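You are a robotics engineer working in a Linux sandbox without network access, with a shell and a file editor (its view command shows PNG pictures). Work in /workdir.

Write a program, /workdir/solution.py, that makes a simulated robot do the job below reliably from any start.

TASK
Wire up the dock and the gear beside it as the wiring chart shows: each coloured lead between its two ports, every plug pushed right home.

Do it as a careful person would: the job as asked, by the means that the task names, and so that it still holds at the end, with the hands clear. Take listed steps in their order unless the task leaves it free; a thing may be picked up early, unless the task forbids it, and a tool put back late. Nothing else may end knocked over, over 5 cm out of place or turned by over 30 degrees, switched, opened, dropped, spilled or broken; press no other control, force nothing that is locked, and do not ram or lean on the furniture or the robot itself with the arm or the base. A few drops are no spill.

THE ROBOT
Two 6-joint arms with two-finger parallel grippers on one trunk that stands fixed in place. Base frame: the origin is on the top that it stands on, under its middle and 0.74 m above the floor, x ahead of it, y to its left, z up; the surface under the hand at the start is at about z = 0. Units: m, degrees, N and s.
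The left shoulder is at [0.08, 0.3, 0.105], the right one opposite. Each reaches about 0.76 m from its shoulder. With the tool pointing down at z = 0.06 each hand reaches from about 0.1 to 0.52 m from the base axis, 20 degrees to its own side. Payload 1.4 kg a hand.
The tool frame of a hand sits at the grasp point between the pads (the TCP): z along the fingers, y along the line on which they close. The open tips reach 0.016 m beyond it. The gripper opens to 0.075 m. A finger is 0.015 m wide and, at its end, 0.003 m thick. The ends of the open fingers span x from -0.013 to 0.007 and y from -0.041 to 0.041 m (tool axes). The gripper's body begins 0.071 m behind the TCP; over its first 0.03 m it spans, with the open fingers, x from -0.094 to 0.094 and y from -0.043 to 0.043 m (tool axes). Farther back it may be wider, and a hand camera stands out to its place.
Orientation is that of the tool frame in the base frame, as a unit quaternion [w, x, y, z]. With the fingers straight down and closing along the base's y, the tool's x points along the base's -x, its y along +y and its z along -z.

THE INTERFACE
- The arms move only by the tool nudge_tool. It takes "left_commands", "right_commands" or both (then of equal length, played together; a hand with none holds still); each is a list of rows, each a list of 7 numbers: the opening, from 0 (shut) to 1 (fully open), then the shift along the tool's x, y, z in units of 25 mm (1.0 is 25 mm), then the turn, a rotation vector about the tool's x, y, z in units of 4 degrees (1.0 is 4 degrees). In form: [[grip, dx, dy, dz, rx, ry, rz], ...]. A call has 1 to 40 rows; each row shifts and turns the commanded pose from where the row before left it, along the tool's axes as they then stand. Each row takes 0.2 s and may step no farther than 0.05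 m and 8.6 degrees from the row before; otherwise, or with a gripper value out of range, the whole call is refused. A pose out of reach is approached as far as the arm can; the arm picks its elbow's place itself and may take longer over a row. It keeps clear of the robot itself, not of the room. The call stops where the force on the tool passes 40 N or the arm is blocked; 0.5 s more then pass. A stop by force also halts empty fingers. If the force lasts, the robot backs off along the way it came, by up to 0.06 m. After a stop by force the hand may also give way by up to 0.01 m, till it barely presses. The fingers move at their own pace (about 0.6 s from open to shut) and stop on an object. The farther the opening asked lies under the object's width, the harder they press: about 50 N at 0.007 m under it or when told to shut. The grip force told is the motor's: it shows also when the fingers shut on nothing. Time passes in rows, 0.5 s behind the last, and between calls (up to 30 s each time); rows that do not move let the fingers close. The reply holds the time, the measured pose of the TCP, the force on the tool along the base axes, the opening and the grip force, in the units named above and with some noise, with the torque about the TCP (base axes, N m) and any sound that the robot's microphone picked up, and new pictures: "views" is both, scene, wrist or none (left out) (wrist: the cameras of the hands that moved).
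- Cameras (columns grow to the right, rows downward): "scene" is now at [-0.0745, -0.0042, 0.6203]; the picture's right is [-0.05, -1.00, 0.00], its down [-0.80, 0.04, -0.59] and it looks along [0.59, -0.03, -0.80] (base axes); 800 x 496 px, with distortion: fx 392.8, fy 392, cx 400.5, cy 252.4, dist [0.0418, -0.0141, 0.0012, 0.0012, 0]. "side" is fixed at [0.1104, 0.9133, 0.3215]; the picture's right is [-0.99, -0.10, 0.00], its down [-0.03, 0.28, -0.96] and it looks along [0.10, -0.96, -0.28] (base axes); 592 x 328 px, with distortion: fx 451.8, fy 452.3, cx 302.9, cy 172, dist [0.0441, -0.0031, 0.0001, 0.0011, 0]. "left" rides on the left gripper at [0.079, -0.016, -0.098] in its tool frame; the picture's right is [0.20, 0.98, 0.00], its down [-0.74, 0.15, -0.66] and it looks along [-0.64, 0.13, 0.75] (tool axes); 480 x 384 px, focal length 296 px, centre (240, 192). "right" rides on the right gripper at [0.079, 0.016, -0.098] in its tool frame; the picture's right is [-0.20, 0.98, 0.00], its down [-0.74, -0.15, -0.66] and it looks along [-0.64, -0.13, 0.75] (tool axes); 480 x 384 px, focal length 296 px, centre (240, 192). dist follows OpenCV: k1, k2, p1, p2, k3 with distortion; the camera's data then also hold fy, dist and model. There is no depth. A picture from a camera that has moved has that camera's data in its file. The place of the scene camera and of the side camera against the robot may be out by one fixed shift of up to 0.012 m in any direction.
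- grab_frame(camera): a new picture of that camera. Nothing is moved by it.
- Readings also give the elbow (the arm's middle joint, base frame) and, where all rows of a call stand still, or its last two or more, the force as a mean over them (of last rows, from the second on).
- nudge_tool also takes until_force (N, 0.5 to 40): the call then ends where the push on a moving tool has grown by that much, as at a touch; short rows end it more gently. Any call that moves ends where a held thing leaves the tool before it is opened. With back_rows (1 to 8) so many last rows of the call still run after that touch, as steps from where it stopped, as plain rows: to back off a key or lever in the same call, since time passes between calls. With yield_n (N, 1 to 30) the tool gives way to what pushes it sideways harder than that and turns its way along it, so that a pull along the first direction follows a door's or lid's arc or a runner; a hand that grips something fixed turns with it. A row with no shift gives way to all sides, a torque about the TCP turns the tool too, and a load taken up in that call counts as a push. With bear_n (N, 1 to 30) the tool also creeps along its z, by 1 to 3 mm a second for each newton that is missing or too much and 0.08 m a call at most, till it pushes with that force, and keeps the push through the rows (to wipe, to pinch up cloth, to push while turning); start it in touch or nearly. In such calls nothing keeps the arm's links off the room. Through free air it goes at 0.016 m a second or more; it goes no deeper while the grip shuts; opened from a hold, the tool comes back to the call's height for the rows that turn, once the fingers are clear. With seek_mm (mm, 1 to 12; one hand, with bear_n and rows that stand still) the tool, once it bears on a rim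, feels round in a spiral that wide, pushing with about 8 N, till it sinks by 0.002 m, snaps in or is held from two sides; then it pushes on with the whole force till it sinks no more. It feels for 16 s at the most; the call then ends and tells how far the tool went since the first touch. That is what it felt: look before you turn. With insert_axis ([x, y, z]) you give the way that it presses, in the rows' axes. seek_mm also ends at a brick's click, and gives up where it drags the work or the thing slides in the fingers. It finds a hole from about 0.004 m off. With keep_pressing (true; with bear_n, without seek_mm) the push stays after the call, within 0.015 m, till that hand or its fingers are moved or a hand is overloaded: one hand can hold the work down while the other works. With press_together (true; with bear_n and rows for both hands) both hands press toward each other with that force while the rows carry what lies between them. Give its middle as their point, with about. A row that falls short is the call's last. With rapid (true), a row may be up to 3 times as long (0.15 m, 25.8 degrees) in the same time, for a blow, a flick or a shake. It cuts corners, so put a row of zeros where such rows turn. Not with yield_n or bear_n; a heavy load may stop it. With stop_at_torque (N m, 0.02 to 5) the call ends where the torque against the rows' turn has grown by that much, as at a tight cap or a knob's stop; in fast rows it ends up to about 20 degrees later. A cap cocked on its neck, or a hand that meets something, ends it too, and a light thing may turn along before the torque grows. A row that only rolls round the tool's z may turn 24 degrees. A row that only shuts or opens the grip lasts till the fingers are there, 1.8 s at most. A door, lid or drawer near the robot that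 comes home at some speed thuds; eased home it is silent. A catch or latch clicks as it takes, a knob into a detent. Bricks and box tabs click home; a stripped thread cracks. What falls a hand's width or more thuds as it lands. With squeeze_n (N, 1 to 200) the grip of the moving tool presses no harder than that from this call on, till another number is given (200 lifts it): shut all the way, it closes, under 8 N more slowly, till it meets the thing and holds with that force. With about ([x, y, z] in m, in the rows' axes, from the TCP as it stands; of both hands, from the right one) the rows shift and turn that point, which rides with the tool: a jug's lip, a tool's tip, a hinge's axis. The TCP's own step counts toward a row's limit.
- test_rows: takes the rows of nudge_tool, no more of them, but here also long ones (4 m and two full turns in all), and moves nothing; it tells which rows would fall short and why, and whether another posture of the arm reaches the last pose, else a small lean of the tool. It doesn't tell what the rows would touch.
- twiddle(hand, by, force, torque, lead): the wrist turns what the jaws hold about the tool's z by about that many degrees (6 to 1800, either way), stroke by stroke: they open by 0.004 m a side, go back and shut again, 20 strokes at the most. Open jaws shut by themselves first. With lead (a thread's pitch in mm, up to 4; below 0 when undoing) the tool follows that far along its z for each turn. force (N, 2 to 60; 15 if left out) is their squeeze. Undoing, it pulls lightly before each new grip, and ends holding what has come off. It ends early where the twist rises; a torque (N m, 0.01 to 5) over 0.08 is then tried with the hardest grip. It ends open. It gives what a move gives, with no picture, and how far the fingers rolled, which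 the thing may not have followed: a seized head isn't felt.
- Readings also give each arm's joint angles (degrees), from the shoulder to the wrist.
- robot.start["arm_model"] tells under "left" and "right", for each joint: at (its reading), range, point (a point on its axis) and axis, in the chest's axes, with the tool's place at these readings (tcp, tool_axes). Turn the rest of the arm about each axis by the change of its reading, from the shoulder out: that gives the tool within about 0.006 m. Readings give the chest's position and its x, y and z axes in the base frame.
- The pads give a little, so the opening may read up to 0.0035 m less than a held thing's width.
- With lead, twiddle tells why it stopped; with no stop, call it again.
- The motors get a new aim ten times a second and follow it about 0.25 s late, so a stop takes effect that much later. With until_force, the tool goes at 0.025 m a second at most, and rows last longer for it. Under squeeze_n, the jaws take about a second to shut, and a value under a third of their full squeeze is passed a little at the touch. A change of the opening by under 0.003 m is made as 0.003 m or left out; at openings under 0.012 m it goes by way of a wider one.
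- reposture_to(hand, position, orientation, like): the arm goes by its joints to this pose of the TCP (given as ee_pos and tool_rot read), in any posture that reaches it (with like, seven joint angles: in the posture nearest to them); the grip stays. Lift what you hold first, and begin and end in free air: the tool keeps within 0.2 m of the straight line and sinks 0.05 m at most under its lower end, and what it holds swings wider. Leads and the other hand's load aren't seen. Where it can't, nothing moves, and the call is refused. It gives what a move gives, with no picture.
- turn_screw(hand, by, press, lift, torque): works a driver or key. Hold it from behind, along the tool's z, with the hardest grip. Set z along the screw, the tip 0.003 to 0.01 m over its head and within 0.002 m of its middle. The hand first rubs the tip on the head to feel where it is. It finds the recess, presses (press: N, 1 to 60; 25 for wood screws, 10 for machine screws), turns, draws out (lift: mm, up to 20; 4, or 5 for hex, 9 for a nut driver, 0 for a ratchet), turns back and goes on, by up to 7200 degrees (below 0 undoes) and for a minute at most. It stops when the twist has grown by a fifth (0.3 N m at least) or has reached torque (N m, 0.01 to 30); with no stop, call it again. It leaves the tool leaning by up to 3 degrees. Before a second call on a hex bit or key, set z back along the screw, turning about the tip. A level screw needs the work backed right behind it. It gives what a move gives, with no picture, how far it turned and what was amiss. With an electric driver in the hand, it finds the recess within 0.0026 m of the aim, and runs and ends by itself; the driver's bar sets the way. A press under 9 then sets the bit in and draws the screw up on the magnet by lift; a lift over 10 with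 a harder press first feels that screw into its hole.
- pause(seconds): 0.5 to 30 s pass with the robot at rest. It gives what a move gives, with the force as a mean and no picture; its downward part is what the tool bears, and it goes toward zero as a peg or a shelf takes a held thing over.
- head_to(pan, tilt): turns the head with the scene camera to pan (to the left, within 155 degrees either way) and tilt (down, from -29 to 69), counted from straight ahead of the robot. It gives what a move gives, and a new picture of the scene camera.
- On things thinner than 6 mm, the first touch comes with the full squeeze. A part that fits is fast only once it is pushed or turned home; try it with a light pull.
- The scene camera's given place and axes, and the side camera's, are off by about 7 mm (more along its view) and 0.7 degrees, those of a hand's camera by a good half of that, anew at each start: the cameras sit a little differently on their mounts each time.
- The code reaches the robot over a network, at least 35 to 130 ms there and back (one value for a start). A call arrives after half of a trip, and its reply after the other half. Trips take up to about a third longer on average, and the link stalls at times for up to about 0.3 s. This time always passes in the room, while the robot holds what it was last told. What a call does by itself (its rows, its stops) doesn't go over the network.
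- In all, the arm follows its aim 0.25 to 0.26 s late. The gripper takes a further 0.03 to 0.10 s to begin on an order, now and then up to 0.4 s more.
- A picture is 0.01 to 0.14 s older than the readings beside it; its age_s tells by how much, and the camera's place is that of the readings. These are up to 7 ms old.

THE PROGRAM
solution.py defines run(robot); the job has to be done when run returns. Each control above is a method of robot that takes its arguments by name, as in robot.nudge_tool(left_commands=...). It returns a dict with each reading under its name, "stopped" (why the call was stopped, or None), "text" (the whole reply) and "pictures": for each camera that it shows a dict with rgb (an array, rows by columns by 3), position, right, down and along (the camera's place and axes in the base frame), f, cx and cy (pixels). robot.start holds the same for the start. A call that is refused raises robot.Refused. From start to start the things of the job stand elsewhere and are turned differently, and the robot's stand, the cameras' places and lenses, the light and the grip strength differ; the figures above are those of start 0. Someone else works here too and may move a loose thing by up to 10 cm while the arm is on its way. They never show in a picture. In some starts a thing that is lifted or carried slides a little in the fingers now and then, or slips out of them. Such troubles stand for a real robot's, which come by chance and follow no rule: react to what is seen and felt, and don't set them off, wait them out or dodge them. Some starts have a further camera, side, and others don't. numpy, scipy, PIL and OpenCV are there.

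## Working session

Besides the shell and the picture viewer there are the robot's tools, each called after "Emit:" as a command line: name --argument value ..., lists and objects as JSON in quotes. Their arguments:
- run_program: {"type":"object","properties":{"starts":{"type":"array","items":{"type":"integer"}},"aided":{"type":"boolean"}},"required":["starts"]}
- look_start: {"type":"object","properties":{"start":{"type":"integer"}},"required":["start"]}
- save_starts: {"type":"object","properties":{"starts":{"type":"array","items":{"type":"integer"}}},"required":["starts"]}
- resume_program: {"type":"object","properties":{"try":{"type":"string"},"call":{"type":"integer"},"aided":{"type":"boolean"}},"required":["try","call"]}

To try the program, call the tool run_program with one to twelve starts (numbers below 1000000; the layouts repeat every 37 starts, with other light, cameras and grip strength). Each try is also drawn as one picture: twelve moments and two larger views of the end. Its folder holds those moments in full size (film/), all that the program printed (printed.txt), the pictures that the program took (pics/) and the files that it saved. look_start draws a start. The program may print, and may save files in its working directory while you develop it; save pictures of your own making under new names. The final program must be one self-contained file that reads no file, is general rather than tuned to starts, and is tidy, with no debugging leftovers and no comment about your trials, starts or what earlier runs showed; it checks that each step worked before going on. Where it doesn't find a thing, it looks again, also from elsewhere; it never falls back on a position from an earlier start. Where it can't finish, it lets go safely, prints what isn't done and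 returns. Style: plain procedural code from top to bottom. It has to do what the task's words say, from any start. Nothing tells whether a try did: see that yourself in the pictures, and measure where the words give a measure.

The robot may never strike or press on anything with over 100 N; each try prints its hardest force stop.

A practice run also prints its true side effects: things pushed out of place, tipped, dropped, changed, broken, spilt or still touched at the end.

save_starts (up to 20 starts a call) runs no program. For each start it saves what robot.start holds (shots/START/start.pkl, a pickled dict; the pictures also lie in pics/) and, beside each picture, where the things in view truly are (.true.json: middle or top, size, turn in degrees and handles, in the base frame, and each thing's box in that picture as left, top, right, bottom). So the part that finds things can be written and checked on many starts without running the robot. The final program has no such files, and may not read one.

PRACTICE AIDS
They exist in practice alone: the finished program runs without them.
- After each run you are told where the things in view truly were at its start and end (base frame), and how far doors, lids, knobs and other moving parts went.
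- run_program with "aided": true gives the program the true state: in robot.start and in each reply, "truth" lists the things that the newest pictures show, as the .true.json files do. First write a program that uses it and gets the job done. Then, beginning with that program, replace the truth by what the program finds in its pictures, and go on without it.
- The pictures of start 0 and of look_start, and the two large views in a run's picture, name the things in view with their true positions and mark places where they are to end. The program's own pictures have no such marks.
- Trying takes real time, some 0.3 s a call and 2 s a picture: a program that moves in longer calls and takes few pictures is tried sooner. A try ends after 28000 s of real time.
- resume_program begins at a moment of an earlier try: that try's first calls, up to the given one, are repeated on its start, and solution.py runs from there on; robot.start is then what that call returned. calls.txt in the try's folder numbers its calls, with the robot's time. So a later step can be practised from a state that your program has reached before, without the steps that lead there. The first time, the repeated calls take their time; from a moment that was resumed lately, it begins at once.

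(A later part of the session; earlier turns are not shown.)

Emit:
run_program --starts '[280,281,282,295,296,297,298,299,300,301,302,304]'

```text
start 280: the program ran to its end; ended at 1007 s after 803 calls; force stops 0; side effects: none; picture: runs/082_start280/film.png
truly, at the start (base frame, m): green lead middle [0.409, 0.238, 0.004]; green plug middle [0.333, 0.309, 0.006], turned 87.0 degrees; green plug middle [0.326, 0.368, 0.006], turned 49.0 degrees; blue lead middle [0.26, -0.062, 0.003]; blue plug middle [0.195, 0.073, 0.006], turned 8.0 degrees; blue plug middle [0.247, 0.072, 0.006], turned 8.0 degrees; red lead middle [0.367, -0.407, 0.003]; red plug middle [0.35, -0.282, 0.006], turned 25.0 degrees; red plug middle [0.401, -0.267, 0.006], turned 25.0 degrees; yellow lead middle [0.257, -0.311, 0.003]; yellow plug middle [0.203, -0.173, 0.007], turned 11.0 degrees; yellow plug middle [0.255, -0.17, 0.007], turned 11.0 degrees; black lead middle [0.124, -0.526, 0.003]; black plug middle [0.197, -0.407, 0.007], turned -20.0 degrees; purple lead middle [0.432, -0.58, 0.003]; purple plug middle [0.399, -0.441, 0.007], turned 12.0 degrees
truly, at the end (base frame, m): green lead middle [0.367, 0.027, 0.023]; green plug middle [0.458, 0.145, 0.03], turned -90.0 degrees; green plug middle [0.458, -0.085, 0.03], turned -90.0 degrees; blue lead middle [0.322, -0.072, 0.012]; blue plug middle [0.455, 0.025, 0.03], turned -90.0 degrees; blue plug middle [0.455, -0.135, 0.03], turned -90.0 degrees; red lead middle [0.325, -0.261, 0.012]; red plug middle [0.455, -0.185, 0.03], turned -90.0 degrees; red plug middle [0.455, -0.367, 0.03], turned -90.0 degrees; yellow lead middle [0.328, -0.341, 0.011]; yellow plug middle [0.457, -0.235,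 0.03], turned -90.0 degrees; yellow plug middle [0.457, -0.452, 0.03], turned -90.0 degrees; black lead middle [0.339, -0.443, 0.014]; black plug middle [0.456, -0.285, 0.029], turned -90.0 degrees; black plug middle [0.456, -0.596, 0.03], turned -90.0 degrees; purple lead middle [0.32, -0.565, 0.012]

start 281: the program ran to its end; ended at 783 s after 672 calls; force stops 0; side effects: none; picture: runs/082_start281/film.png
truly, at the start (base frame, m): green lead middle [0.355, 0.096, 0.003]; green plug middle [0.382, 0.243, 0.006], turned -20.0 degrees; green plug middle [0.428, 0.217, 0.006], turned -20.0 degrees; blue lead middle [0.141, 0.084, 0.003]; blue plug middle [0.164, 0.229, 0.006], turned -19.0 degrees; blue plug middle [0.211, 0.204, 0.006], turned -19.0 degrees; red lead middle [0.309, -0.228, 0.006]; red plug middle [0.335, -0.084, 0.006], turned -15.0 degrees; red plug middle [0.379, -0.11, 0.006], turned -27.0 degrees; yellow lead middle [0.222, -0.183, 0.003]; yellow plug middle [0.218, -0.034, 0.007], turned -6.0 degrees; yellow plug middle [0.268, -0.051, 0.007], turned -8.0 degrees; black lead middle [0.119, -0.452, 0.003]; black plug middle [0.159, -0.311, 0.007], turned -26.0 degrees; black plug middle [0.202, -0.34, 0.007], turned -26.0 degrees; purple lead middle [0.294, -0.487, 0.003]
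truly, at the end (base frame, m): green lead middle [0.327, 0.125, 0.013]; green plug middle [0.458, 0.245, 0.03], turned -90.0 degrees; green plug middle [0.458, 0.015, 0.03], turned -90.0 degrees; blue lead middle [0.32, 0.042, 0.012]; blue plug middle [0.456, 0.125, 0.03], turned -90.0 degrees; blue plug middle [0.455, -0.035, 0.03], turned -90.0 degrees; red lead middle [0.322, -0.18, 0.013]; red plug middle [0.455, -0.085, 0.03], turned -90.0 degrees; red plug middle [0.455, -0.267, 0.03], turned -90.0 degrees; yellow lead middle [0.325, -0.249, 0.014]; yellow plug middle [0.458, -0.135, 0.03], turned -90.0 degrees; yellow plug middle [0.457, -0.352, 0.03], turned -90.0 degrees; black lead middle [0.339, -0.344, 0.016]; black plug middle [0.456, -0.185, 0.029], turned -172.0 degrees; black plug middle [0.456, -0.496, 0.03], turned -90.0 degrees; purple lead middle [0.319, -0.485, 0.012]

start 282: the program ran to its end; ended at 680 s after 473 calls; force stops 0; side effects: none; picture: runs/082_start282/film.png
truly, at the start (base frame, m): green lead middle [0.336, 0.243, 0.003]; green plug middle [0.341, 0.392, 0.006], turned -12.0 degrees; green plug middle [0.39, 0.374, 0.006], turned -12.0 degrees; blue lead middle [0.272, 0.312, 0.003]; blue plug middle [0.245, 0.456, 0.006], turned 1.0 degrees; blue plug middle [0.297, 0.449, 0.006], turned 1.0 degrees; red lead middle [0.382, -0.161, 0.003]; red plug middle [0.351, -0.018, 0.006], turned 2.0 degrees; red plug middle [0.403, -0.024, 0.006], turned 2.0 degrees; yellow lead middle [0.208, -0.02, 0.003]; yellow plug middle [0.26, 0.119, 0.007], turned -31.0 degrees; yellow plug middle [0.301, 0.086, 0.007], turned -31.0 degrees; black lead middle [0.246, -0.404, 0.004]; black plug middle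 [0.247, -0.257, 0.007], turned -10.0 degrees; black plug middle [0.295, -0.274, 0.007], turned -11.0 degrees; purple lead middle [0.317, -0.33, 0.003]
truly, at the end (base frame, m): green lead middle [0.328, 0.275, 0.012]; green plug middle [0.458, 0.395, 0.03], turned -90.0 degrees; green plug middle [0.458, 0.165, 0.03], turned -90.0 degrees; blue lead middle [0.321, 0.183, 0.012]; blue plug middle [0.455, 0.275, 0.03], turned -90.0 degrees; blue plug middle [0.455, 0.115, 0.03], turned -90.0 degrees; red lead middle [0.322, -0.035, 0.011]; red plug middle [0.455, 0.065, 0.03], turned -90.0 degrees; red plug middle [0.455, -0.117, 0.03], turned -90.0 degrees; yellow lead middle [0.324, -0.099, 0.015]; yellow plug middle [0.458, 0.015, 0.03], turned -90.0 degrees; yellow plug middle [0.458, -0.202, 0.03], turned -90.0 degrees; black lead middle [0.34, -0.193, 0.014]; black plug middle [0.456, -0.035, 0.03], turned -90.0 degrees; black plug middle [0.456, -0.346, 0.03], turned -90.0 degrees; purple lead middle [0.319, -0.326, 0.012]

start 295: the program ran to its end; ended at 921 s after 669 calls; force stops 2, the hardest at 40 N; side effects: none; picture: runs/082_start295/film.png
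truly, at the start (base frame, m): green lead middle [0.396, 0.305, 0.006]; green plug middle [0.428, 0.431, 0.006], turned -1.0 degrees; green plug middle [0.48, 0.422, 0.006], turned -2.0 degrees; blue lead middle [0.381, 0.189, 0.003]; blue plug middle [0.351, 0.333, 0.006], turned 2.0 degrees; blue plug middle [0.403, 0.326, 0.006], turned 2.0 degrees; red lead middle [0.351, -0.097, 0.003]; red plug middle [0.385, 0.046, 0.006], turned -23.0 degrees; red plug middle [0.429, 0.018, 0.006], turned -23.0 degrees; yellow lead middle [0.213, -0.069, 0.003]; yellow plug middle [0.195, 0.082, 0.007], turned -14.0 degrees; yellow plug middle [0.243, 0.061, 0.007], turned -14.0 degrees; black lead middle [0.176, -0.331, 0.003]; black plug middle [0.154, -0.186, 0.007], turned -1.0 degrees; black plug middle [0.206, -0.195, 0.007], turned -1.0 degrees; purple lead middle [0.278, -0.353, 0.003]
truly, at the end (base frame, m): green lead middle [0.357, 0.223, 0.016]; green plug middle [0.458, 0.115, 0.03], turned -90.0 degrees; green plug middle [0.458, 0.345, 0.03], turned -90.0 degrees; blue lead middle [0.332, 0.184, 0.011]; blue plug middle [0.455, 0.225, 0.03], turned -90.0 degrees; blue plug middle [0.455, 0.065, 0.03], turned -90.0 degrees; red lead middle [0.323, -0.085, 0.011]; red plug middle [0.455, 0.015, 0.03], turned -90.0 degrees; red plug middle [0.455, -0.167, 0.03], turned -90.0 degrees; yellow lead middle [0.326, -0.158, 0.014]; yellow plug middle [0.458, -0.035, 0.03], turned -90.0 degrees; yellow plug middle [0.458, -0.252, 0.03], turned -90.0 degrees; black lead middle [0.341, -0.247, 0.014]; black plug middle [0.456, -0.085, 0.029], turned -90.0 degrees; black plug middle [0.456, -0.396, 0.03], turned -90.0 degrees; purple lead middle [0.319, -0.385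, 0.011]

start 296: the program ran to its end; ended at 969 s after 705 calls; force stops 0; side effects: none; picture: runs/082_start296/film.png
truly, at the start (base frame, m): green lead middle [0.418, 0.267, 0.003]; green plug middle [0.342, 0.387, 0.006], turned 33.0 degrees; green plug middle [0.39, 0.409, 0.006], turned 33.0 degrees; blue lead middle [0.259, 0.239, 0.003]; blue plug middle [0.212, 0.378, 0.006], turned 9.0 degrees; blue plug middle [0.265, 0.378, 0.006], turned 9.0 degrees; red lead middle [0.388, -0.039, 0.003]; red plug middle [0.404, 0.066, 0.006], turned 24.0 degrees; red plug middle [0.455, 0.08, 0.006], turned 24.0 degrees; yellow lead middle [0.232, -0.033, 0.003]; yellow plug middle [0.203, 0.113, 0.007], turned 1.0 degrees; yellow plug middle [0.255, 0.106, 0.007], turned 1.0 degrees; black lead middle [0.309, -0.342, 0.004]; black plug middle [0.233, -0.213, 0.007], turned 18.0 degrees; black plug middle [0.288, -0.207, 0.007], turned 24.0 degrees; purple lead middle [0.337, -0.264, 0.003]
truly, at the end (base frame, m): green lead middle [0.339, 0.318, 0.013]; green plug middle [0.458, 0.445, 0.03], turned -90.0 degrees; green plug middle [0.458, 0.215, 0.03], turned -91.0 degrees; blue lead middle [0.329, 0.221, 0.013]; blue plug middle [0.455, 0.325, 0.03], turned -90.0 degrees; blue plug middle [0.455, 0.165, 0.03], turned -90.0 degrees; red lead middle [0.334, 0.043, 0.012]; red plug middle [0.455, 0.115, 0.03], turned -90.0 degrees; red plug middle [0.456, -0.067, 0.03], turned -90.0 degrees; yellow lead middle [0.325, -0.048, 0.012]; yellow plug middle [0.458, 0.065, 0.03], turned -90.0 degrees; yellow plug middle [0.458, -0.152, 0.03], turned -90.0 degrees; black lead middle [0.339, -0.143, 0.014]; black plug middle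 [0.456, 0.015, 0.03], turned -89.0 degrees; black plug middle [0.456, -0.296, 0.03], turned -90.0 degrees; purple lead middle [0.319, -0.278, 0.011]

start 297: the program ran to its end; ended at 1084 s after 788 calls; force stops 1, the hardest at 40 N; side effects: none; picture: runs/082_start297/film.png
truly, at the start (base frame, m): green lead middle [0.266, 0.15, 0.003]; green plug middle [0.212, 0.289, 0.006], turned 11.0 degrees; green plug middle [0.265, 0.292, 0.006], turned 11.0 degrees; blue lead middle [0.369, 0.146, 0.003]; blue plug middle [0.312, 0.28, 0.006], turned 14.0 degrees; blue plug middle [0.364, 0.285, 0.006], turned 14.0 degrees; red lead middle [0.363, -0.157, 0.003]; red plug middle [0.286, -0.041, 0.006], turned 34.0 degrees; red plug middle [0.334, -0.019, 0.006], turned 34.0 degrees; yellow lead middle [0.261, -0.132, 0.003]; yellow plug middle [0.168, -0.015, 0.007], turned 29.0 degrees; yellow plug middle [0.217, 0.003, 0.007], turned 29.0 degrees; black lead middle [0.287, -0.477, 0.003]; black plug middle [0.26, -0.333, 0.007], turned 0.0 degrees; black plug middle [0.312, -0.34, 0.007], turned 1.0 degrees; purple lead middle [0.215, -0.387, 0.003]
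truly, at the end (base frame, m): green lead middle [0.276, 0.225, 0.013]; green plug middle [0.408, 0.345, 0.03], turned -90.0 degrees; green plug middle [0.408, 0.115, 0.03], turned -90.0 degrees; blue lead middle [0.272, 0.13, 0.012]; blue plug middle [0.405, 0.225, 0.03], turned -90.0 degrees; blue plug middle [0.405, 0.065, 0.03], turned -90.0 degrees; red lead middle [0.271, -0.075, 0.011]; red plug middle [0.405, 0.015, 0.03], turned -90.0 degrees; red plug middle [0.405, -0.167, 0.03], turned -90.0 degrees; yellow lead middle [0.294, -0.145, 0.013]; yellow plug middle [0.407, -0.252, 0.03], turned -90.0 degrees; yellow plug middle [0.408, -0.035, 0.03], turned -90.0 degrees; black lead middle [0.296, -0.263, 0.015]; black plug middle [0.406, -0.085, 0.03], turned -90.0 degrees; black plug middle [0.406, -0.396, 0.03], turned -90.0 degrees; purple lead middle [0.275, -0.358, 0.011]

start 298: the program ran to its end; ended at 1117 s after 1053 calls; force stops 2, the hardest at 40 N; side effects: none; picture: runs/082_start298/film.png
truly, at the start (base frame, m): green lead middle [0.409, 0.386, 0.003]; green plug middle [0.335, 0.515, 0.006], turned 20.0 degrees; green plug middle [0.386, 0.525, 0.006], turned 20.0 degrees; blue lead middle [0.201, 0.297, 0.003]; blue plug middle [0.183, 0.443, 0.006], turned -3.0 degrees; blue plug middle [0.234, 0.432, 0.006], turned -3.0 degrees; red lead middle [0.411, 0.022, 0.003]; red plug middle [0.346, 0.149, 0.006], turned 25.0 degrees; red plug middle [0.397, 0.164, 0.006], turned 25.0 degrees; yellow lead middle [0.195, -0.085, 0.003]; yellow plug middle [0.211, 0.063, 0.007], turned -16.0 degrees; yellow plug middle [0.258, 0.041, 0.007], turned -16.0 degrees; black lead middle [0.192, -0.262, 0.003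]; black plug middle [0.229, -0.12, 0.007], turned -25.0 degrees; black plug middle [0.273, -0.148, 0.007], turned -25.0 degrees; purple lead middle [0.325, -0.311, 0.003]
truly, at the end (base frame, m): green lead middle [0.399, 0.315, 0.014]; green plug middle [0.458, 0.445, 0.03], turned -90.0 degrees; green plug middle [0.458, 0.215, 0.03], turned -90.0 degrees; blue lead middle [0.324, 0.227, 0.011]; blue plug middle [0.455, 0.325, 0.03], turned -90.0 degrees; blue plug middle [0.455, 0.165, 0.03], turned -90.0 degrees; red lead middle [0.322, 0.021, 0.013]; red plug middle [0.455, 0.115, 0.03], turned -90.0 degrees; red plug middle [0.456, -0.067, 0.03], turned -90.0 degrees; yellow lead middle [0.326, -0.054, 0.013]; yellow plug middle [0.458, 0.065, 0.03], turned -90.0 degrees; yellow plug middle [0.457, -0.152, 0.03], turned -90.0 degrees; black lead middle [0.34, -0.143, 0.013]; black plug middle [0.456, 0.015, 0.03], turned -90.0 degrees; black plug middle [0.456, -0.296, 0.03], turned -90.0 degrees; purple lead middle [0.319, -0.278, 0.012]

start 299: the program ran to its end; ended at 976 s after 815 calls; force stops 0; side effects: none; picture: runs/082_start299/film.png
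truly, at the start (base frame, m): green lead middle [0.385, 0.005, 0.003]; green plug middle [0.369, 0.124, 0.006], turned 30.0 degrees; green plug middle [0.418, 0.144, 0.006], turned 30.0 degrees; blue lead middle [0.289, 0.261, 0.003]; blue plug middle [0.353, 0.394, 0.006], turned -35.0 degrees; blue plug middle [0.39, 0.357, 0.006], turned -35.0 degrees; red lead middle [0.391, -0.224, 0.003]; red plug middle [0.393, -0.098, 0.006], turned 15.0 degrees; red plug middle [0.445, -0.092, 0.006], turned 15.0 degrees; yellow lead middle [0.176, -0.288, 0.003]; yellow plug middle [0.196, -0.141, 0.007], turned -18.0 degrees; yellow plug middle [0.243, -0.164, 0.007], turned -18.0 degrees; black lead middle [0.185, -0.455, 0.003]; black plug middle [0.221, -0.312, 0.007], turned -24.0 degrees; black plug middle [0.266, -0.341, 0.007], turned -24.0 degrees; purple lead middle [0.389, -0.458, 0.003]
truly, at the end (base frame, m): green lead middle [0.328, 0.144, 0.011]; green plug middle [0.458, 0.245, 0.03], turned -90.0 degrees; green plug middle [0.458, 0.015, 0.03], turned -90.0 degrees; blue lead middle [0.32, 0.04, 0.012]; blue plug middle [0.455, 0.125, 0.03], turned -90.0 degrees; blue plug middle [0.456, -0.035, 0.03], turned -90.0 degrees; red lead middle [0.326, -0.153, 0.012]; red plug middle [0.455, -0.085, 0.03], turned -90.0 degrees; red plug middle [0.455, -0.267, 0.03], turned -90.0 degrees; yellow lead middle [0.325, -0.248, 0.014]; yellow plug middle [0.457, -0.135, 0.03], turned -90.0 degrees; yellow plug middle [0.458, -0.352, 0.03], turned -90.0 degrees; black lead middle [0.339, -0.342, 0.014]; black plug middle [0.456, -0.185, 0.03], turned -90.0 degrees; black plug middle [0.456, -0.496, 0.03], turned -90.0 degrees; purple lead middle [0.319,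 -0.479, 0.012]

start 300: the program ran to its end; ended at 805 s after 600 calls; force stops 0; side effects: none; picture: runs/082_start300/film.png
truly, at the start (base frame, m): green lead middle [0.405, 0.282, 0.003]; green plug middle [0.333, 0.413, 0.006], turned 19.0 degrees; green plug middle [0.385, 0.422, 0.006], turned 19.0 degrees; blue lead middle [0.243, 0.172, 0.003]; blue plug middle [0.236, 0.318, 0.006], turned -7.0 degrees; blue plug middle [0.286, 0.304, 0.006], turned -7.0 degrees; red lead middle [0.4, -0.177, 0.003]; red plug middle [0.326, -0.055, 0.006], turned 24.0 degrees; red plug middle [0.377, -0.041, 0.006], turned 24.0 degrees; yellow lead middle [0.387, -0.051, 0.003]; yellow plug middle [0.305, 0.073, 0.007], turned 23.0 degrees; yellow plug middle [0.356, 0.086, 0.007], turned 23.0 degrees; black lead middle [0.28, -0.288, 0.003]; black plug middle [0.255, -0.143, 0.007], turned 0.0 degrees; black plug middle [0.307, -0.151, 0.007], turned 0.0 degrees; purple lead middle [0.423, -0.363, 0.003]
truly, at the end (base frame, m): green lead middle [0.341, 0.223, 0.014]; green plug middle [0.458, 0.345, 0.03], turned -90.0 degrees; green plug middle [0.458, 0.115, 0.03], turned -91.0 degrees; blue lead middle [0.324, 0.128, 0.011]; blue plug middle [0.455, 0.225, 0.03], turned -90.0 degrees; blue plug middle [0.455, 0.065, 0.03], turned -90.0 degrees; red lead middle [0.344, -0.115, 0.014]; red plug middle [0.455, 0.015, 0.03], turned -90.0 degrees; red plug middle [0.455, -0.167, 0.03], turned -90.0 degrees; yellow lead middle [0.38, -0.117, 0.018]; yellow plug middle [0.458, -0.035, 0.03], turned -90.0 degrees; yellow plug middle [0.457, -0.252, 0.03], turned -90.0 degrees; black lead middle [0.367, -0.24, 0.028]; black plug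 middle [0.456, -0.396, 0.03], turned -90.0 degrees; black plug middle [0.456, -0.085, 0.03], turned -90.0 degrees; purple lead middle [0.319, -0.366, 0.012]

start 301: the program ran to its end; ended at 1143 s after 802 calls; force stops 1, the hardest at 176 N; side effects: none; picture: runs/082_start301/film.png
truly, at the start (base frame, m): green lead middle [0.415, 0.372, 0.003]; green plug middle [0.444, 0.504, 0.006], turned -3.0 degrees; green plug middle [0.495, 0.493, 0.006], turned -3.0 degrees; blue lead middle [0.22, 0.174, 0.003]; blue plug middle [0.206, 0.32, 0.006], turned -4.0 degrees; blue plug middle [0.257, 0.308, 0.006], turned -4.0 degrees; red lead middle [0.32, -0.06, 0.004]; red plug middle [0.379, 0.07, 0.006], turned -28.0 degrees; red plug middle [0.415, 0.043, 0.006], turned -35.0 degrees; yellow lead middle [0.288, -0.014, 0.004]; yellow plug middle [0.27, 0.134, 0.007], turned -2.0 degrees; yellow plug middle [0.321, 0.123, 0.007], turned -6.0 degrees; black lead middle [0.241, -0.333, 0.003]; black plug middle [0.244, -0.186, 0.007], turned -11.0 degrees; black plug middle [0.294, -0.204, 0.007], turned -11.0 degrees; purple lead middle [0.355, -0.329, 0.003]
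truly, at the end (base frame, m): green lead middle [0.355, 0.279, 0.026]; green plug middle [0.458, 0.395, 0.03], turned 90.0 degrees; green plug middle [0.458, 0.165, 0.03], turned -90.0 degrees; blue lead middle [0.32, 0.185, 0.011]; blue plug middle [0.455, 0.275, 0.03], turned -90.0 degrees; blue plug middle [0.455, 0.115, 0.03], turned -90.0 degrees; red lead middle [0.329, -0.059, 0.012]; red plug middle [0.455, 0.065, 0.03], turned -90.0 degrees; red plug middle [0.455, -0.117, 0.03], turned -90.0 degrees; yellow lead middle [0.326, -0.09, 0.014]; yellow plug middle [0.458, 0.015, 0.03], turned -90.0 degrees; yellow plug middle [0.458, -0.202, 0.03], turned -90.0 degrees; black lead middle [0.339, -0.193, 0.013]; black plug middle [0.456, -0.035, 0.03], turned -90.0 degrees; black plug middle [0.456, -0.346, 0.03], turned -90.0 degrees; purple lead middle [0.319, -0.327, 0.012]

start 302: the program ran to its end; ended at 714 s after 511 calls; force stops 0; side effects: none; picture: runs/082_start302/film.png
truly, at the start (base frame, m): green lead middle [0.424, 0.275, 0.003]; green plug middle [0.361, 0.404, 0.006], turned 26.0 degrees; green plug middle [0.412, 0.419, 0.006], turned 26.0 degrees; blue lead middle [0.31, 0.387, 0.003]; blue plug middle [0.299, 0.533, 0.006], turned -5.0 degrees; blue plug middle [0.35, 0.52, 0.006], turned -5.0 degrees; red lead middle [0.294, -0.002, 0.004]; red plug middle [0.361, 0.131, 0.006], turned -33.0 degrees; red plug middle [0.393, 0.089, 0.006], turned -35.0 degrees; yellow lead middle [0.231, 0.015, 0.004]; yellow plug middle [0.184, 0.156, 0.007], turned 9.0 degrees; yellow plug middle [0.237, 0.155, 0.007], turned 8.0 degrees; black lead middle [0.286, -0.266, 0.004]; black plug middle [0.209, -0.139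, 0.007], turned 18.0 degrees; black plug middle [0.262, -0.13, 0.007], turned 20.0 degrees; purple lead middle [0.249, -0.238, 0.004]
truly, at the end (base frame, m): green lead middle [0.393, 0.294, 0.012]; green plug middle [0.458, 0.445, 0.03], turned -90.0 degrees; green plug middle [0.458, 0.215, 0.03], turned -91.0 degrees; blue lead middle [0.333, 0.219, 0.012]; blue plug middle [0.455, 0.325, 0.03], turned -90.0 degrees; blue plug middle [0.455, 0.165, 0.03], turned -90.0 degrees; red lead middle [0.381, -0.038, 0.023]; red plug middle [0.455, 0.115, 0.03], turned -89.0 degrees; red plug middle [0.455, -0.067, 0.03], turned -90.0 degrees; yellow lead middle [0.325, -0.046, 0.013]; yellow plug middle [0.458, 0.065, 0.03], turned -90.0 degrees; yellow plug middle [0.458, -0.152, 0.03], turned -90.0 degrees; black lead middle [0.343, -0.158, 0.011]; black plug middle [0.455, 0.015, 0.029], turned -90.0 degrees; black plug middle [0.456, -0.296, 0.03], turned -90.0 degrees; purple lead middle [0.329, -0.239, 0.013]

start 304: the program ran to its end; ended at 967 s after 812 calls; force stops 0; side effects: none; picture: runs/082_start304/film.png
truly, at the start (base frame, m): green lead middle [0.354, -0.075, 0.003]; green plug middle [0.343, 0.068, 0.006], turned -6.0 degrees; green plug middle [0.394, 0.055, 0.006], turned -6.0 degrees; blue lead middle [0.134, 0.004, 0.003]; blue plug middle [0.139, 0.15, 0.006], turned -12.0 degrees; blue plug middle [0.189, 0.131, 0.006], turned -12.0 degrees; red lead middle [0.36, -0.324, 0.003]; red plug middle [0.329, -0.184, 0.006], turned 9.0 degrees; red plug middle [0.382, -0.184, 0.006], turned 9.0 degrees; yellow lead middle [0.222, -0.371, 0.003]; yellow plug middle [0.212, -0.219, 0.007], turned -27.0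 degrees; yellow plug middle [0.255, -0.249, 0.007], turned -27.0 degrees; black lead middle [0.184, -0.497, 0.003]; purple lead middle [0.428, -0.533, 0.003]; purple plug middle [0.412, -0.386, 0.007], turned -4.0 degrees; purple plug middle [0.463, -0.398, 0.007], turned -3.0 degrees
truly, at the end (base frame, m): green lead middle [0.327, 0.024, 0.012]; green plug middle [0.458, 0.145, 0.03], turned -90.0 degrees; green plug middle [0.458, -0.085, 0.03], turned -90.0 degrees; blue lead middle [0.32, -0.062, 0.014]; blue plug middle [0.455, 0.025, 0.03], turned -90.0 degrees; blue plug middle [0.455, -0.135, 0.03], turned -90.0 degrees; red lead middle [0.322, -0.271, 0.012]; red plug middle [0.455, -0.185, 0.03], turned -90.0 degrees; red plug middle [0.455, -0.367, 0.03], turned -90.0 degrees; yellow lead middle [0.328, -0.365, 0.013]; yellow plug middle [0.458, -0.235, 0.03], turned -90.0 degrees; yellow plug middle [0.457, -0.452, 0.03], turned -90.0 degrees; black lead middle [0.339, -0.443, 0.017]; black plug middle [0.456, -0.285, 0.031], turned -89.0 degrees; black plug middle [0.455, -0.596, 0.031], turned -90.0 degrees; purple lead middle [0.319, -0.576, 0.011]
```

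```bash
cd /workdir; ls runs/082_start301 runs/082_start301/film; head -5 runs/082_start301/calls.txt | cut -c1-300; grep -niE "stop|force" runs/082_start301/calls.txt | grep -viE "until_force" | cut -c1-300 | head -20; wc -l runs/082_start301/calls.txt; cat runs/082_start301/printed.txt; ls src dev
```

```text
runs/082_start301:
calls.txt
film
film.png
pics
printed.txt
solution.py

runs/082_start301/film:
00_0s.png
01_42s.png
02_115s.png
03_172s.png
04_260s.png
05_382s.png
06_522s.png
07_637s.png
08_722s.png
09_824s.png
10_1037s.png
11_1143s.png
1 2.4 s reposture_to
2 3.2 s reposture_to
3 5.5 s nudge_tool
4 6.3 s reposture_to
5 8.6 s nudge_tool
802 runs/082_start301/calls.txt
dev:
ba.pkl
ba.py
base.py
bh.py
bk.py
bk2.py
body.py
bright.pkl
cal1.py
cal2.py
cal3.pkl
cal3.py
cal4.py
cal5.py
cal6.pkl
cal6.py
cal7.py
callno.py
ch.py
ch2.py
chart2.py
cl.py
cl2.py
det1.py
det2.py
drift.py
ed.py
ends.py
exp.py
feel.py
fing.pkl
fing.py
fing2.py
fl.py
geo.py
gp.py
heads.py
held.py
ins.py
jl.py
kin.py
lay.py
mate.py
mont.py
mounts.pkl
ov1.py
ov2.py
ov3.py
park.py
parked.py
pf1.py
pf2.py
pk.py
pk2.py
plan1.py
plot.py
probe.py
pu.py
purp.py
q1.py
q10.py
q11.py
q12.py
q13.py
q14.py
q15.py
q16.py
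q17.py
q18.py
q2.py
q20.py
q21.py
q22.py
q3.py
q4.py
q5.py
q6.py
q7.py
q8.py
q9.py
reach.py
rise.pkl
rise.py
rl.py
roll.py
rowloc.py
rows.pkl
rr.py
sc.py
sc1.py
sc2.py
sc3.py
sc4.py
seat.py
seatset.pkl
seatset.py
st.py
stiff.py
stiff2.py
tips.py
tips2.py
tips3.py
tips4.py
tk.py
tq.py
two.py
wall.py
wm.py
y1.py
y2.py
y3.py
y4.py
y5.py
y6.py
yset.py
yset2.pkl
zoom.py

src:
a_head.py
b_geom.py
c_arm.py
d_row.py
d_scene.py
e_cal.py
f_room.py
g_finger.py
h_plug.py
i_move.py
j_find.py
k_ready.py
l_plan.py
m_take.py
n_insert.py
o_run.py
p_main.py
t1.py
t10.py
t11.py
t2.py
t3.py
t4.py
t5.py
t6.py
t7.py
t8.py
t9.py
x_dbg.py
y_trace.py
```

View /workdir/runs/082_start301/film.png

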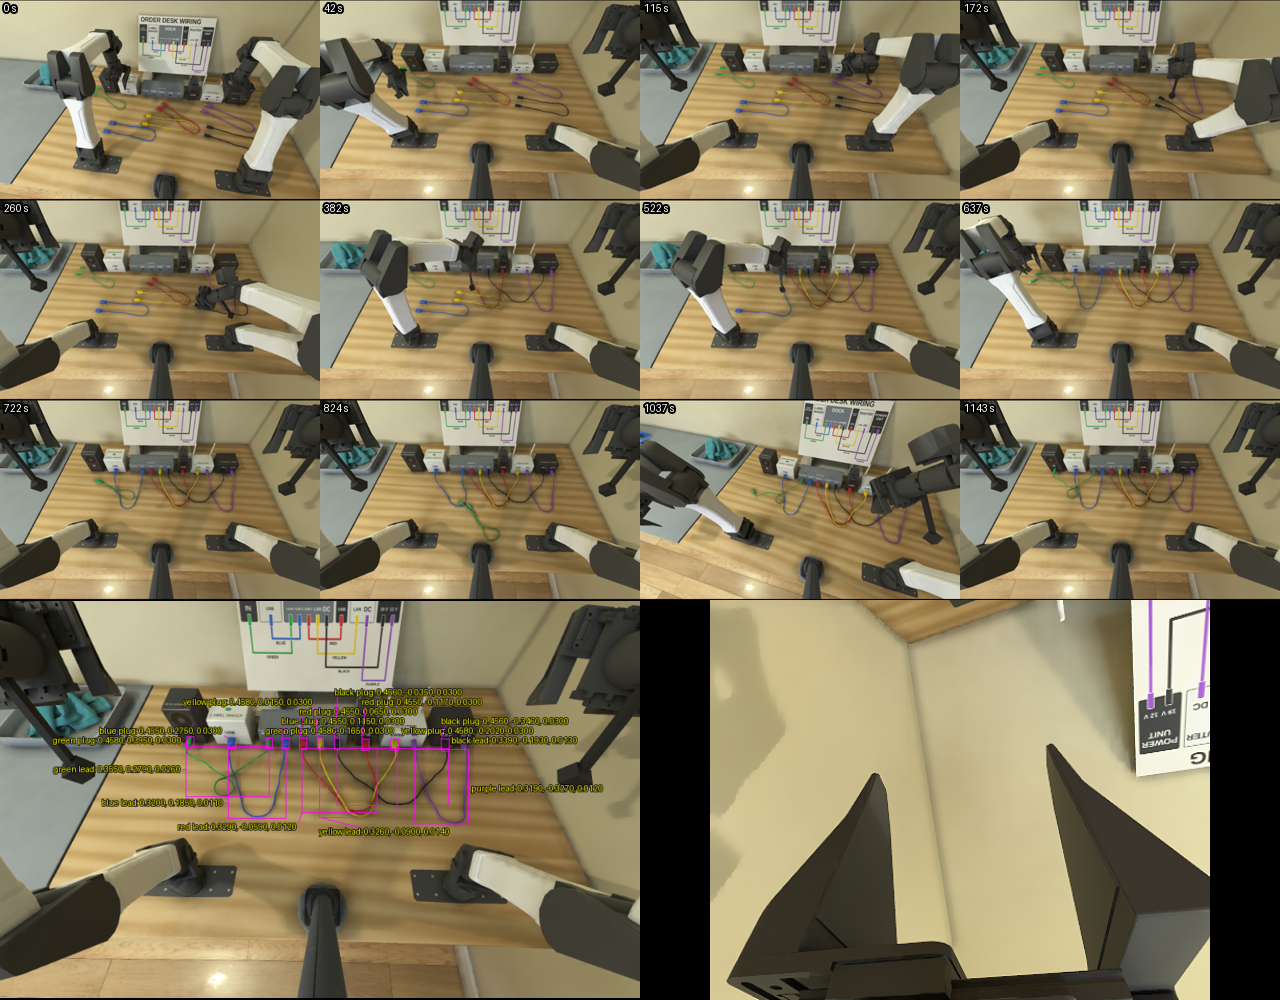

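```bash
cd /workdir; cat mk; cat src/y_trace.py; cat src/c_arm.py src/f_room.py src/i_move.py
```

```text
#!/bin/bash
cd /workdir/src; cat [a-w]_*.py x_dbg.py y_trace.py $1 > ../solution.py
def _fmt(v):
    if isinstance(v, np.ndarray) and v.shape == (4, 4): return desc(v)
    if isinstance(v, dict) and 'P' in v: return '%s %s sure %.2f' % (v.get('colour'), desc(v['P']), v.get('sure', -1))
    if isinstance(v, dict): return 'dict'
    if isinstance(v, float): return '%.4f' % v
    if isinstance(v, list): return 'list%d' % len(v)
    return str(v)[:60]
def _trace(name, after=None):
    f = globals()[name]
    def g(*a, **k):
        t0 = time.process_time(); r = f(*a, **k)
        say(name, *[_fmt(x) for x in a if not isinstance(x, (np.ndarray, dict, list))], '->', _fmt(r), after(r, *a, **k) if after else '', 't %.0f' % S['reply']['time'], 'cpu %.1f' % (time.process_time() - t0) if time.process_time() - t0 > 3 else '')
        return r
    globals()[name] = g
def true_plugs(colour):
    out = []
    for t in S['reply'].get('truth', []):
        if t['name'] == colour + ' plug': out.append((np.round(apply(S['base'], t['centre']) * 1000).astype(int).tolist(), t.get('yaw', 0) + 90, t.get('tilt')))
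    return out
_trace('rolled_pose'); _trace('get_ready'); _trace('choose_plug', lambda r, v: r and r['ports']); _trace('pass_on'); _trace('carry'); _trace('take_in_two_grips',lambda r,h,p,T,w,g,pl:desc(g)+' off %s'%(gap(pl['T'],tool(h))[:3]*1000).round(1)); _trace('put_away'); _trace('drag_cord'); _trace('plug_in'); _trace('push_anew'); _trace('look_at_port'); _trace('press_again'); _trace('search_desk'); _trace('follow_lead')
_trace('look_closely', lambda r, h, p: r and 'clutter %s%s' % (crowding(r), ''.join('x%d' % (c * 1000) for c in crossings(r)[::8])))
_trace('take', lambda r, h, T, w: 'off %s F %s' % ((gap(T, tool(h))[:3] * 1000).round(1), force(h).round(0)))
_trace('rear_rise', lambda r, h, c: 'tilt %.1f tcp in plug %s' % (np.degrees(np.arcsin(S['load'][h][2, 0])), (inv(S['load'][h])[:3, 3] * 1000).round(1)))
_follow = follow
TRACK = []
def follow(h, joints, *a, **k):
    r = _follow(h, joints, *a, **k)
    if TRACK: TRACK.append('%s%s' % ((tip_place(h, TRACK[0]) * 1000).round(1), '' if r else 'STOP'))
    return r
_peck = peck
def peck(h, port, y, z, **k):
    TRACK[:] = [port]; r = _peck(h, port, y, z, **k); say('  peck %.1f %.1f' % (y * 1e3, z * 1e3), *TRACK[1:], force(h).round(0)); TRACK.clear(); return r
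_ff = feel_front
def feel_front(h, port):
    TRACK[:] = [port]; r = _ff(h, port); say('  feel', *TRACK[1:], r); TRACK.clear(); return r
_ph = push_home
def push_home(h, port):
    TRACK[:] = [port]; r = _ph(h, port); say('  push', r, *TRACK[1:]); TRACK.clear(); return r
_cbs = correct_by_sight
def correct_by_sight(h):
    a = S['skew'] @ tool(h) @ S['load'][h]; r = _cbs(h); say('  sight', r, (gap(a, S['skew'] @ tool(h) @ S['load'][h])[:3] * 1000).round(1)); return r


# ---------------------------------------------------------------- the arms' model
# The world frame stands on the desk under the dock's USB 2 port: x into the devices, y to the left.
# S['told'] holds each arm as the robot describes it, in the base frame; S['arm'] holds it as calibrated, in the world frame.

JOINTS = [0, 1, 3, 4, 5, 6]


def load_arm(start, hand):
    m = start['arm_model'][hand]
    chest = frame(start['chest position'], np.array(start['chest axes'], float).T)
    axes = np.array(m['axis'], float)[JOINTS] @ chest[:3, :3].T
    u, _, v = np.linalg.svd(np.array(m['tool_axes'], float).T)
    return dict(at=np.radians(m['at'])[JOINTS], range=np.radians(m['range'])[JOINTS], axes=axes / np.linalg.norm(axes, axis=1)[:, None],
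                points=apply(chest, np.array(m['point'], float)[JOINTS]), tool=chest @ frame(m['tcp'], u @ v))


def forward(arm, q):
    """The tool's pose, the joints' axes and a point on each."""
    R, p, axes, points = np.eye(3), np.zeros(3), np.empty((6, 3)), np.empty((6, 3))
    for i, angle in enumerate(q - arm['at']):
        axes[i], points[i] = R @ arm['axes'][i], R @ arm['points'][i] + p
        R = R @ rot(arm['axes'][i] * angle)
        p = points[i] - R @ arm['points'][i]
    return frame(p, R) @ arm['tool'], axes, points


def jacobian(axes, points, at):
    a, r = axes.T, (at - points).T
    return np.r_[a[[1, 2, 0]] * r[[2, 0, 1]] - a[[2, 0, 1]] * r[[1, 2, 0]], a]


def tool_at(hand, q):
    return forward(S['arm'][hand], q)[0]


def joints_for(hand, T, q=None, margin=4.):
    """The joint readings that put the tool at T, or None where the arm can't reach it."""
    arm = S['arm'][hand]
    if q is None:
        bearing = heading(T[:3, 3] - .16 * T[:3, 2] - .04 * T[:3, 0] - arm['points'][0])
        side = 1 if hand == 'left' else -1
        q = np.radians([-side * bearing, 30, 80, 60, 90, side * wrap(heading(T[:3, 1]) - bearing - 90)])
    for _ in range(20):
        at, axes, points = forward(arm, q)
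        miss = gap(at, T)
        if np.abs(miss).max() < 2e-5:
            low, high = arm['range'].T + np.radians([[margin], [-margin]])
            return q if np.all((q > low) & (q < high)) else None
        J = jacobian(axes, points, at[:3, 3])
        step = np.linalg.solve(J.T @ J + 1e-5 * np.eye(6), J.T @ miss)
        q = q + step / max(1, np.abs(step).max() / .5)
    return None


def joints_read(reply, hand):
    """The joint readings, refined by the finer reading of the tool's pose."""
    q, weight = np.radians(reply[hand + '_joint angles'])[JOINTS], np.array([5, 5, 5, 1, 1, 1])
    at, axes, points = forward(S['told'][hand], q)
    J = jacobian(axes, points, at[:3, 3]) * weight[:, None]
    return q + np.linalg.solve(J.T @ J + 1e-3 * np.eye(6), J.T @ (gap(at, pose_read(reply, hand)) * weight))


# ---------------------------------------------------------------- keeping clear of things

WALL_Y = -.635
BOXES = np.array([[0, right, -1, depth, left, height] for left, right, height, depth, _ in DEVICES.values()] + [
    [.05, -.36, -1, .09, -.23, .17],  # the router's aerials
    [.09, -.29, -1, 1, .19, .25], [.15, -.29, -1, 1, .19, .6],  # the chart on its stand
    [.24, -2, -1, 1, 2, 2], [-2, -2, -1, 2, WALL_Y, 2]])
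FINGER = np.array([  # three cross-sections of a finger from its tip up, in tool axes, y from its pad outward
    [[6.7, 0, 16], [6.7, 2.9, 16], [-5.5, 0, 16], [-5.5, 2.5, 16]],
    [[6.7, .9, -11], [6.7, 7.8, -11], [-28.6, .9, -10], [-28.6, 4, -10]],
    [[6.7, 3.3, -51], [6.7, 24.3, -51], [-82, 3.3, -41.5], [-82, 15, -41.5]]]) / 1000
FINGER_POINTS = np.r_[np.linspace(FINGER[0], FINGER[1], 5).reshape(-1, 3), np.linspace(FINGER[1], FINGER[2], 8)[1:].reshape(-1, 3),
                      [[-.094, 0, -.043], [-.094, .02, -.043], [-.094, .02, -.06], [-.045, .033, -.052], [.007, .033, -.052]]]
PALM = np.array([[x, y, -.073, .012] for x in (-.082, -.043, -.004) for y in (-.036, 0, .036)] + [[-.043, 0, z, .038] for z in (-.105, -.14, -.175)])


def arm_balls(hand, q, width, loaded=True):
    """Points on the fingers, then balls that cover a held plug, the rest of the hand and the arm down to its shoulder."""
    T, axes, points = forward(S['arm'][hand], q)
    lens, fingers = S['mount'][hand], FINGER_POINTS + [0, width / 2, 0]
    cube = lens[:3, 3] - .012 * lens[:3, 2]
    rise = np.cross(points[3] - points[2], axes[2]) * .23
    load = apply(S['load'][hand], [[.008, 0, 0], [-.006, 0, 0]]) if loaded and hand in S['load'] else np.zeros((0, 3))
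    centres = np.r_[apply(T, np.r_[fingers, fingers * [1, -1, 1], load, [cube, cube * [.5, .5, 1] - [0, 0, .008]], PALM[:, :3]]),
                    [points[4] + .028 * axes[4], points[3]], np.linspace(points[3], points[2] + rise, 5)[1:], np.linspace(points[2], points[1], 4)]
    return centres, np.r_[np.zeros(2 * len(fingers)), [.007] * len(load), .014, .008, PALM[:, 3], [.055] * 2, [.06] * 8]


def fixed_balls():
    """Balls that cover the head's pole and both arms' feet."""
    left, right = (moved(S['base'], S['cal'][hand][:6]) for hand in HANDS)
    pole = apply((left + right) / 2, np.linspace([0, 0, .03], [-.11, 0, .58], 9))
    feet = [apply(base, [.06, y, z]) for base, y in ((left, .3), (right, -.3)) for z in (.03, .1)]
    return np.r_[pole, feet], np.r_[[.065] * 2, [.04] * 7, [.055] * 4]


def robot_balls(hand):
    """Balls that cover the other arm and the robot's fixed parts."""
    other = HANDS[hand == 'left']
    (centres, radii), (fixed, sizes) = arm_balls(other, S['q'][other], .075), fixed_balls()
    keep = (radii > 0) | (np.arange(len(radii)) % 5 == 0)
    return np.r_[centres[keep], fixed], np.r_[radii[keep] + .02, sizes + np.r_[np.zeros(9), 0, .025, 0, .025]]


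def clearance(hand, q, width, floor=0., others=None, loaded=True):
    """How far the arm is from the devices, the room, the plugs that are in, the rest of the robot, and the given floor."""
    centres, radii = arm_balls(hand, q, width, loaded)
    plugged = [[-.055, PORTS[n][3] - .009, -1, 0, PORTS[n][3] + .009, .038] for n in S['home']]
    boxes = np.r_[BOXES, np.reshape(plugged, (-1, 6))]
    out = np.maximum(boxes[:, :3] - centres[:, None], centres[:, None] - boxes[:, 3:])
    room = (np.linalg.norm(np.maximum(out, 0), axis=2) + np.minimum(out.max(2), 0)).min(1)
    room = np.minimum(room, np.minimum(centres[:, 2] - floor, centres[:, 0] - S['base'][0, 3] + .21))
    balls, sizes = robot_balls(hand) if others is None else others
    body = (cdist(centres[:-4], np.r_[balls, centres[-3:]]) - np.r_[sizes, radii[-3:] - .025]).min(1)
    return min((room - radii).min(), (body - radii[:-4])[:-2].min())


def way_clearance(hand, a, b, width, floor, least):
    """True if the arm keeps the least clearance on its way from the joints a to b."""
    others, count = robot_balls(hand), int(np.abs(b - a) @ [.5, .5, .4, .2, .2, .1] / .015) + 2
    shares = sorted(np.linspace(0, 1, count)[1:], key=lambda s: s * 4.7 % 1)
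    return all(clearance(hand, a + (b - a) * s, width, floor, others) > least for s in shares)


def find_way(hand, a, b, width):
    """Joint readings that lead from a to b with the fingers above the leads, or None."""
    floor = .012
    least = min(.012, clearance(hand, a, width, floor) - .002, clearance(hand, b, width, floor) - .002)

    def raised(q, back, up):
        return joints_for(hand, shifted(tool_at(hand, q), -back, 0, up), q, 0)

    def ways():
        yield [b]
        lifts = ((0, .03), (.04, .02), (.04, .06), (0, .1), (.08, .12))
        for lift in lifts:
            yield [raised((a + b) / 2, *lift), b]
            yield [raised(a, *lift), raised(b, *lift), b]
            yield [raised(a, *lift), raised((a + b) / 2, lift[0] * 2, lift[1] * 1.5), raised(b, *lift), b]
        for share in () if hand in S['load'] else (.5, .2, .8, 0, 1):
            for lean in (0, -20, 15):
                middle = np.r_[a[0] + (b[0] - a[0]) * share, np.radians([lean, 95 - .75 * lean, 80, 90, 0])]
                yield [middle, b]
                for lift in lifts[1:4]:
                    yield [raised(a, *lift), middle, raised(b, *lift), b]
    for way in ways():
        if all(q is not None for q in way) and all(way_clearance(hand, p, q, width, floor, least) for p, q in zip([a] + way, way)):
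            return way
    return None


# ---------------------------------------------------------------- moving
# S['q'] holds the joints as they read, S['aim'] the joints as they were last commanded.

STIFFNESS = np.array([250., 400., 300., 13., 9., 9.])  # N m per radian
GIVE = .0001  # how far the arm bends, unseen by its motors, in m per N
OPEN = .075


def note(reply):
    S['reply'] = reply
    S['pic'].update(reply['pictures'])
    heard = ' '.join(line for line in reply['text'].split('\n') if line.startswith('heard'))
    S['snaps'] += heard.count('snap') + heard.count('click')
    S['stops'] += bool(reply['stopped'])
    if 'pop' in heard:
        S['popped'], S['snapped'] = True, set()
    for hand in HANDS:
        S['q'][hand] = joints_read(reply, hand)
    return reply


def tool(hand):
    return tool_at(hand, S['q'][hand])


def opening(hand):
    return S['reply'][hand + '_width']


def force(hand):
    return S['base'][:3, :3] @ S['reply'][hand + '_contact_force']


def row_between(A, B, grip):
    d = inv(A) @ B
    return [float(v) for v in (grip, *d[:3, 3] / .025, *np.degrees(turn_of(d[:3, :3])) / 4)]


def follow(hand, joints, width=None, step=.04, hold=0, look=False, **options):
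    """Moves through these joint readings, evenly in the joints from one to the next; true if nothing stopped it."""
    grip = S['grip'][hand] = S['grip'][hand] if width is None else min(1., width / OPEN)
    q, rows = S['aim'][hand], []
    for goal in joints:
        count, excess = 0, 2
        while excess > 1:
            count = int(count * excess) + 1
            poses = [forward(S['told'][hand], q + (goal - q) * s)[0] for s in np.linspace(0, 1, count + 1)]
            part = [row_between(A, B, grip) for A, B in zip(poses, poses[1:])]
            excess = max(max(np.linalg.norm(r[1:4]) * .025 / step, np.linalg.norm(r[4:]) * 4 / 8) for r in part)
        rows, q = rows + part, goal
    rows += [[float(grip), 0, 0, 0, 0, 0, 0]] * max(hold, 2 * look)
    S['aim'][hand] = q
    while rows:
        part, rows = rows[:40], rows[40:]
        reply = note(S['robot'].nudge_tool(**{hand + '_commands': part}, views='wrist' if look and not rows else 'none', **options))
        if 'out of reach' in reply['text']:
            S['refused'][hand].append(q)
        if reply['stopped'] or 'out of reach' in reply['text']:
            S['aim'][hand] = S['q'][hand]
            if not reply['stopped']:
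                anchor(hand)
            return False
    return True


def high_above(q):
    """Joint readings with the hand high over its place at q, and turned the same way."""
    return np.r_[q[0], np.radians([10, 90, 80]), q[4:]]


def robot_allows(hand, q):
    """False if the robot has refused to go to these joints, or says that it would: it keeps its hands well off its feet."""
    if any(np.abs(q - other).max() < .06 for other in S['refused'][hand]):
        return False
    if np.linalg.norm(arm_balls(hand, q, OPEN, False)[0][:-10, :2] - S['arm'][hand]['points'][0, :2], axis=1).min() > .135:
        return True
    way = np.r_[np.linspace(S['aim'][hand], high_above(q), 5), np.linspace(high_above(q), q, 4)[1:]]
    poses = [forward(S['told'][hand], joints)[0] for joints in way]
    rows = [row_between(A, B, .5) for A, B in zip(poses, poses[1:])]
    try:
        return f'{len(rows)} (row' not in S['robot'].test_rows(**{hand + '_commands': rows})['text']
    except S['robot'].Refused:
        return True


def line_joints(hand, A, B, q):
    """Joint readings along the straight way from A to B, or None if a part of it is out of reach."""
    d, joints = gap(A, B), []
    count = int(max(np.linalg.norm(d[:3]) / .035, np.linalg.norm(d[3:]) / .13)) + 1
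    for s in np.linspace(0, 1, count + 1)[1:]:
        q = joints_for(hand, moved(A, d * s), q, 0)
        if q is None:
            return None
        joints.append(q)
    return joints


def slide(hand, T, **options):
    """Moves the tool straight to T."""
    joints = line_joints(hand, tool_at(hand, S['aim'][hand]), T, S['aim'][hand])
    return joints is not None and follow(hand, joints, **options)


def creep(hand, T, **options):
    """A short step to T that carries on the last move, and allows for the lag of the joints after that."""
    q = joints_for(hand, T, S['q'][hand], 0)
    return q is not None and np.linalg.norm(force(hand)) < 14 and follow(hand, [q + np.clip(S['aim'][hand] - S['q'][hand], -.02, .02)], **options)


def go(hand, q, width, **options):
    """Goes to the joints q on a way that is clear; the fingers open only at its end if they have no room for that at its start."""
    if (width or 0) > opening(hand) + .01 and clearance(hand, S['aim'][hand], width) < .012:
        return go(hand, q, None) and follow(hand, [], width, **dict(options, hold=3))
    way = None if q is None else find_way(hand, S['aim'][hand], q, max(opening(hand), width or 0))
    return way is not None and follow(hand, way, width, **options)


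def travel(hand, q, width=None, **options):
    """Goes to the joints q; if the robot refuses the way there, an empty hand tries again from high above."""
    refusals = len(S['refused'][hand])
    arrived = go(hand, q, width, **options)
    if len(S['refused'][hand]) == refusals or hand in S['load']:
        return arrived
    return go(hand, high_above(q), width) and go(hand, S['refused'][hand].pop(), width, **options)


def anchor(hand):
    """Repeats the commanded pose as an absolute order, so that it is known exactly."""
    T = forward(S['told'][hand], S['aim'][hand])[0]
    v = turn_of(T[:3, :3])
    angle = np.linalg.norm(v)
    try:
        note(S['robot'].reposture_to(hand=hand, position=T[:3, 3].tolist(), like=np.degrees(np.insert(S['aim'][hand], 2, 0)).tolist(),
                                     orientation=np.r_[np.cos(angle / 2), v / angle * np.sin(angle / 2)].tolist()))
    except S['robot'].Refused:
        pass


def begin(robot):
    start = robot.start
    S.update(robot=robot, base=np.eye(4), arm={}, cal={}, mount={}, tips={}, pic={}, q={}, load={}, grip=dict.fromkeys(HANDS, 1.))
    S.update(home=set(), snapped=set(), redone=set(), seat={}, snaps=0, stops=0, popped=False)
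    S['told'] = {hand: load_arm(start, hand) for hand in HANDS}
    S['told mount'] = {hand: inv(pose_read(start, hand)) @ camera_read(start['pictures'][hand]) for hand in HANDS}
    S['fixes'], S['touches'], S['refused'] = ({hand: [] for hand in HANDS} for _ in range(3))
    S['tip sightings'] = {hand: ([], []) for hand in HANDS}
    note(start)
    S['aim'] = dict(S['q'])


def place_row(row):
    S['base'] = inv(frame([row[0], row[1], 0], rot([0, 0, row[2]])))
    for hand in HANDS:
        use_calibration(hand, np.zeros(len(CAL_SPREAD)))
```

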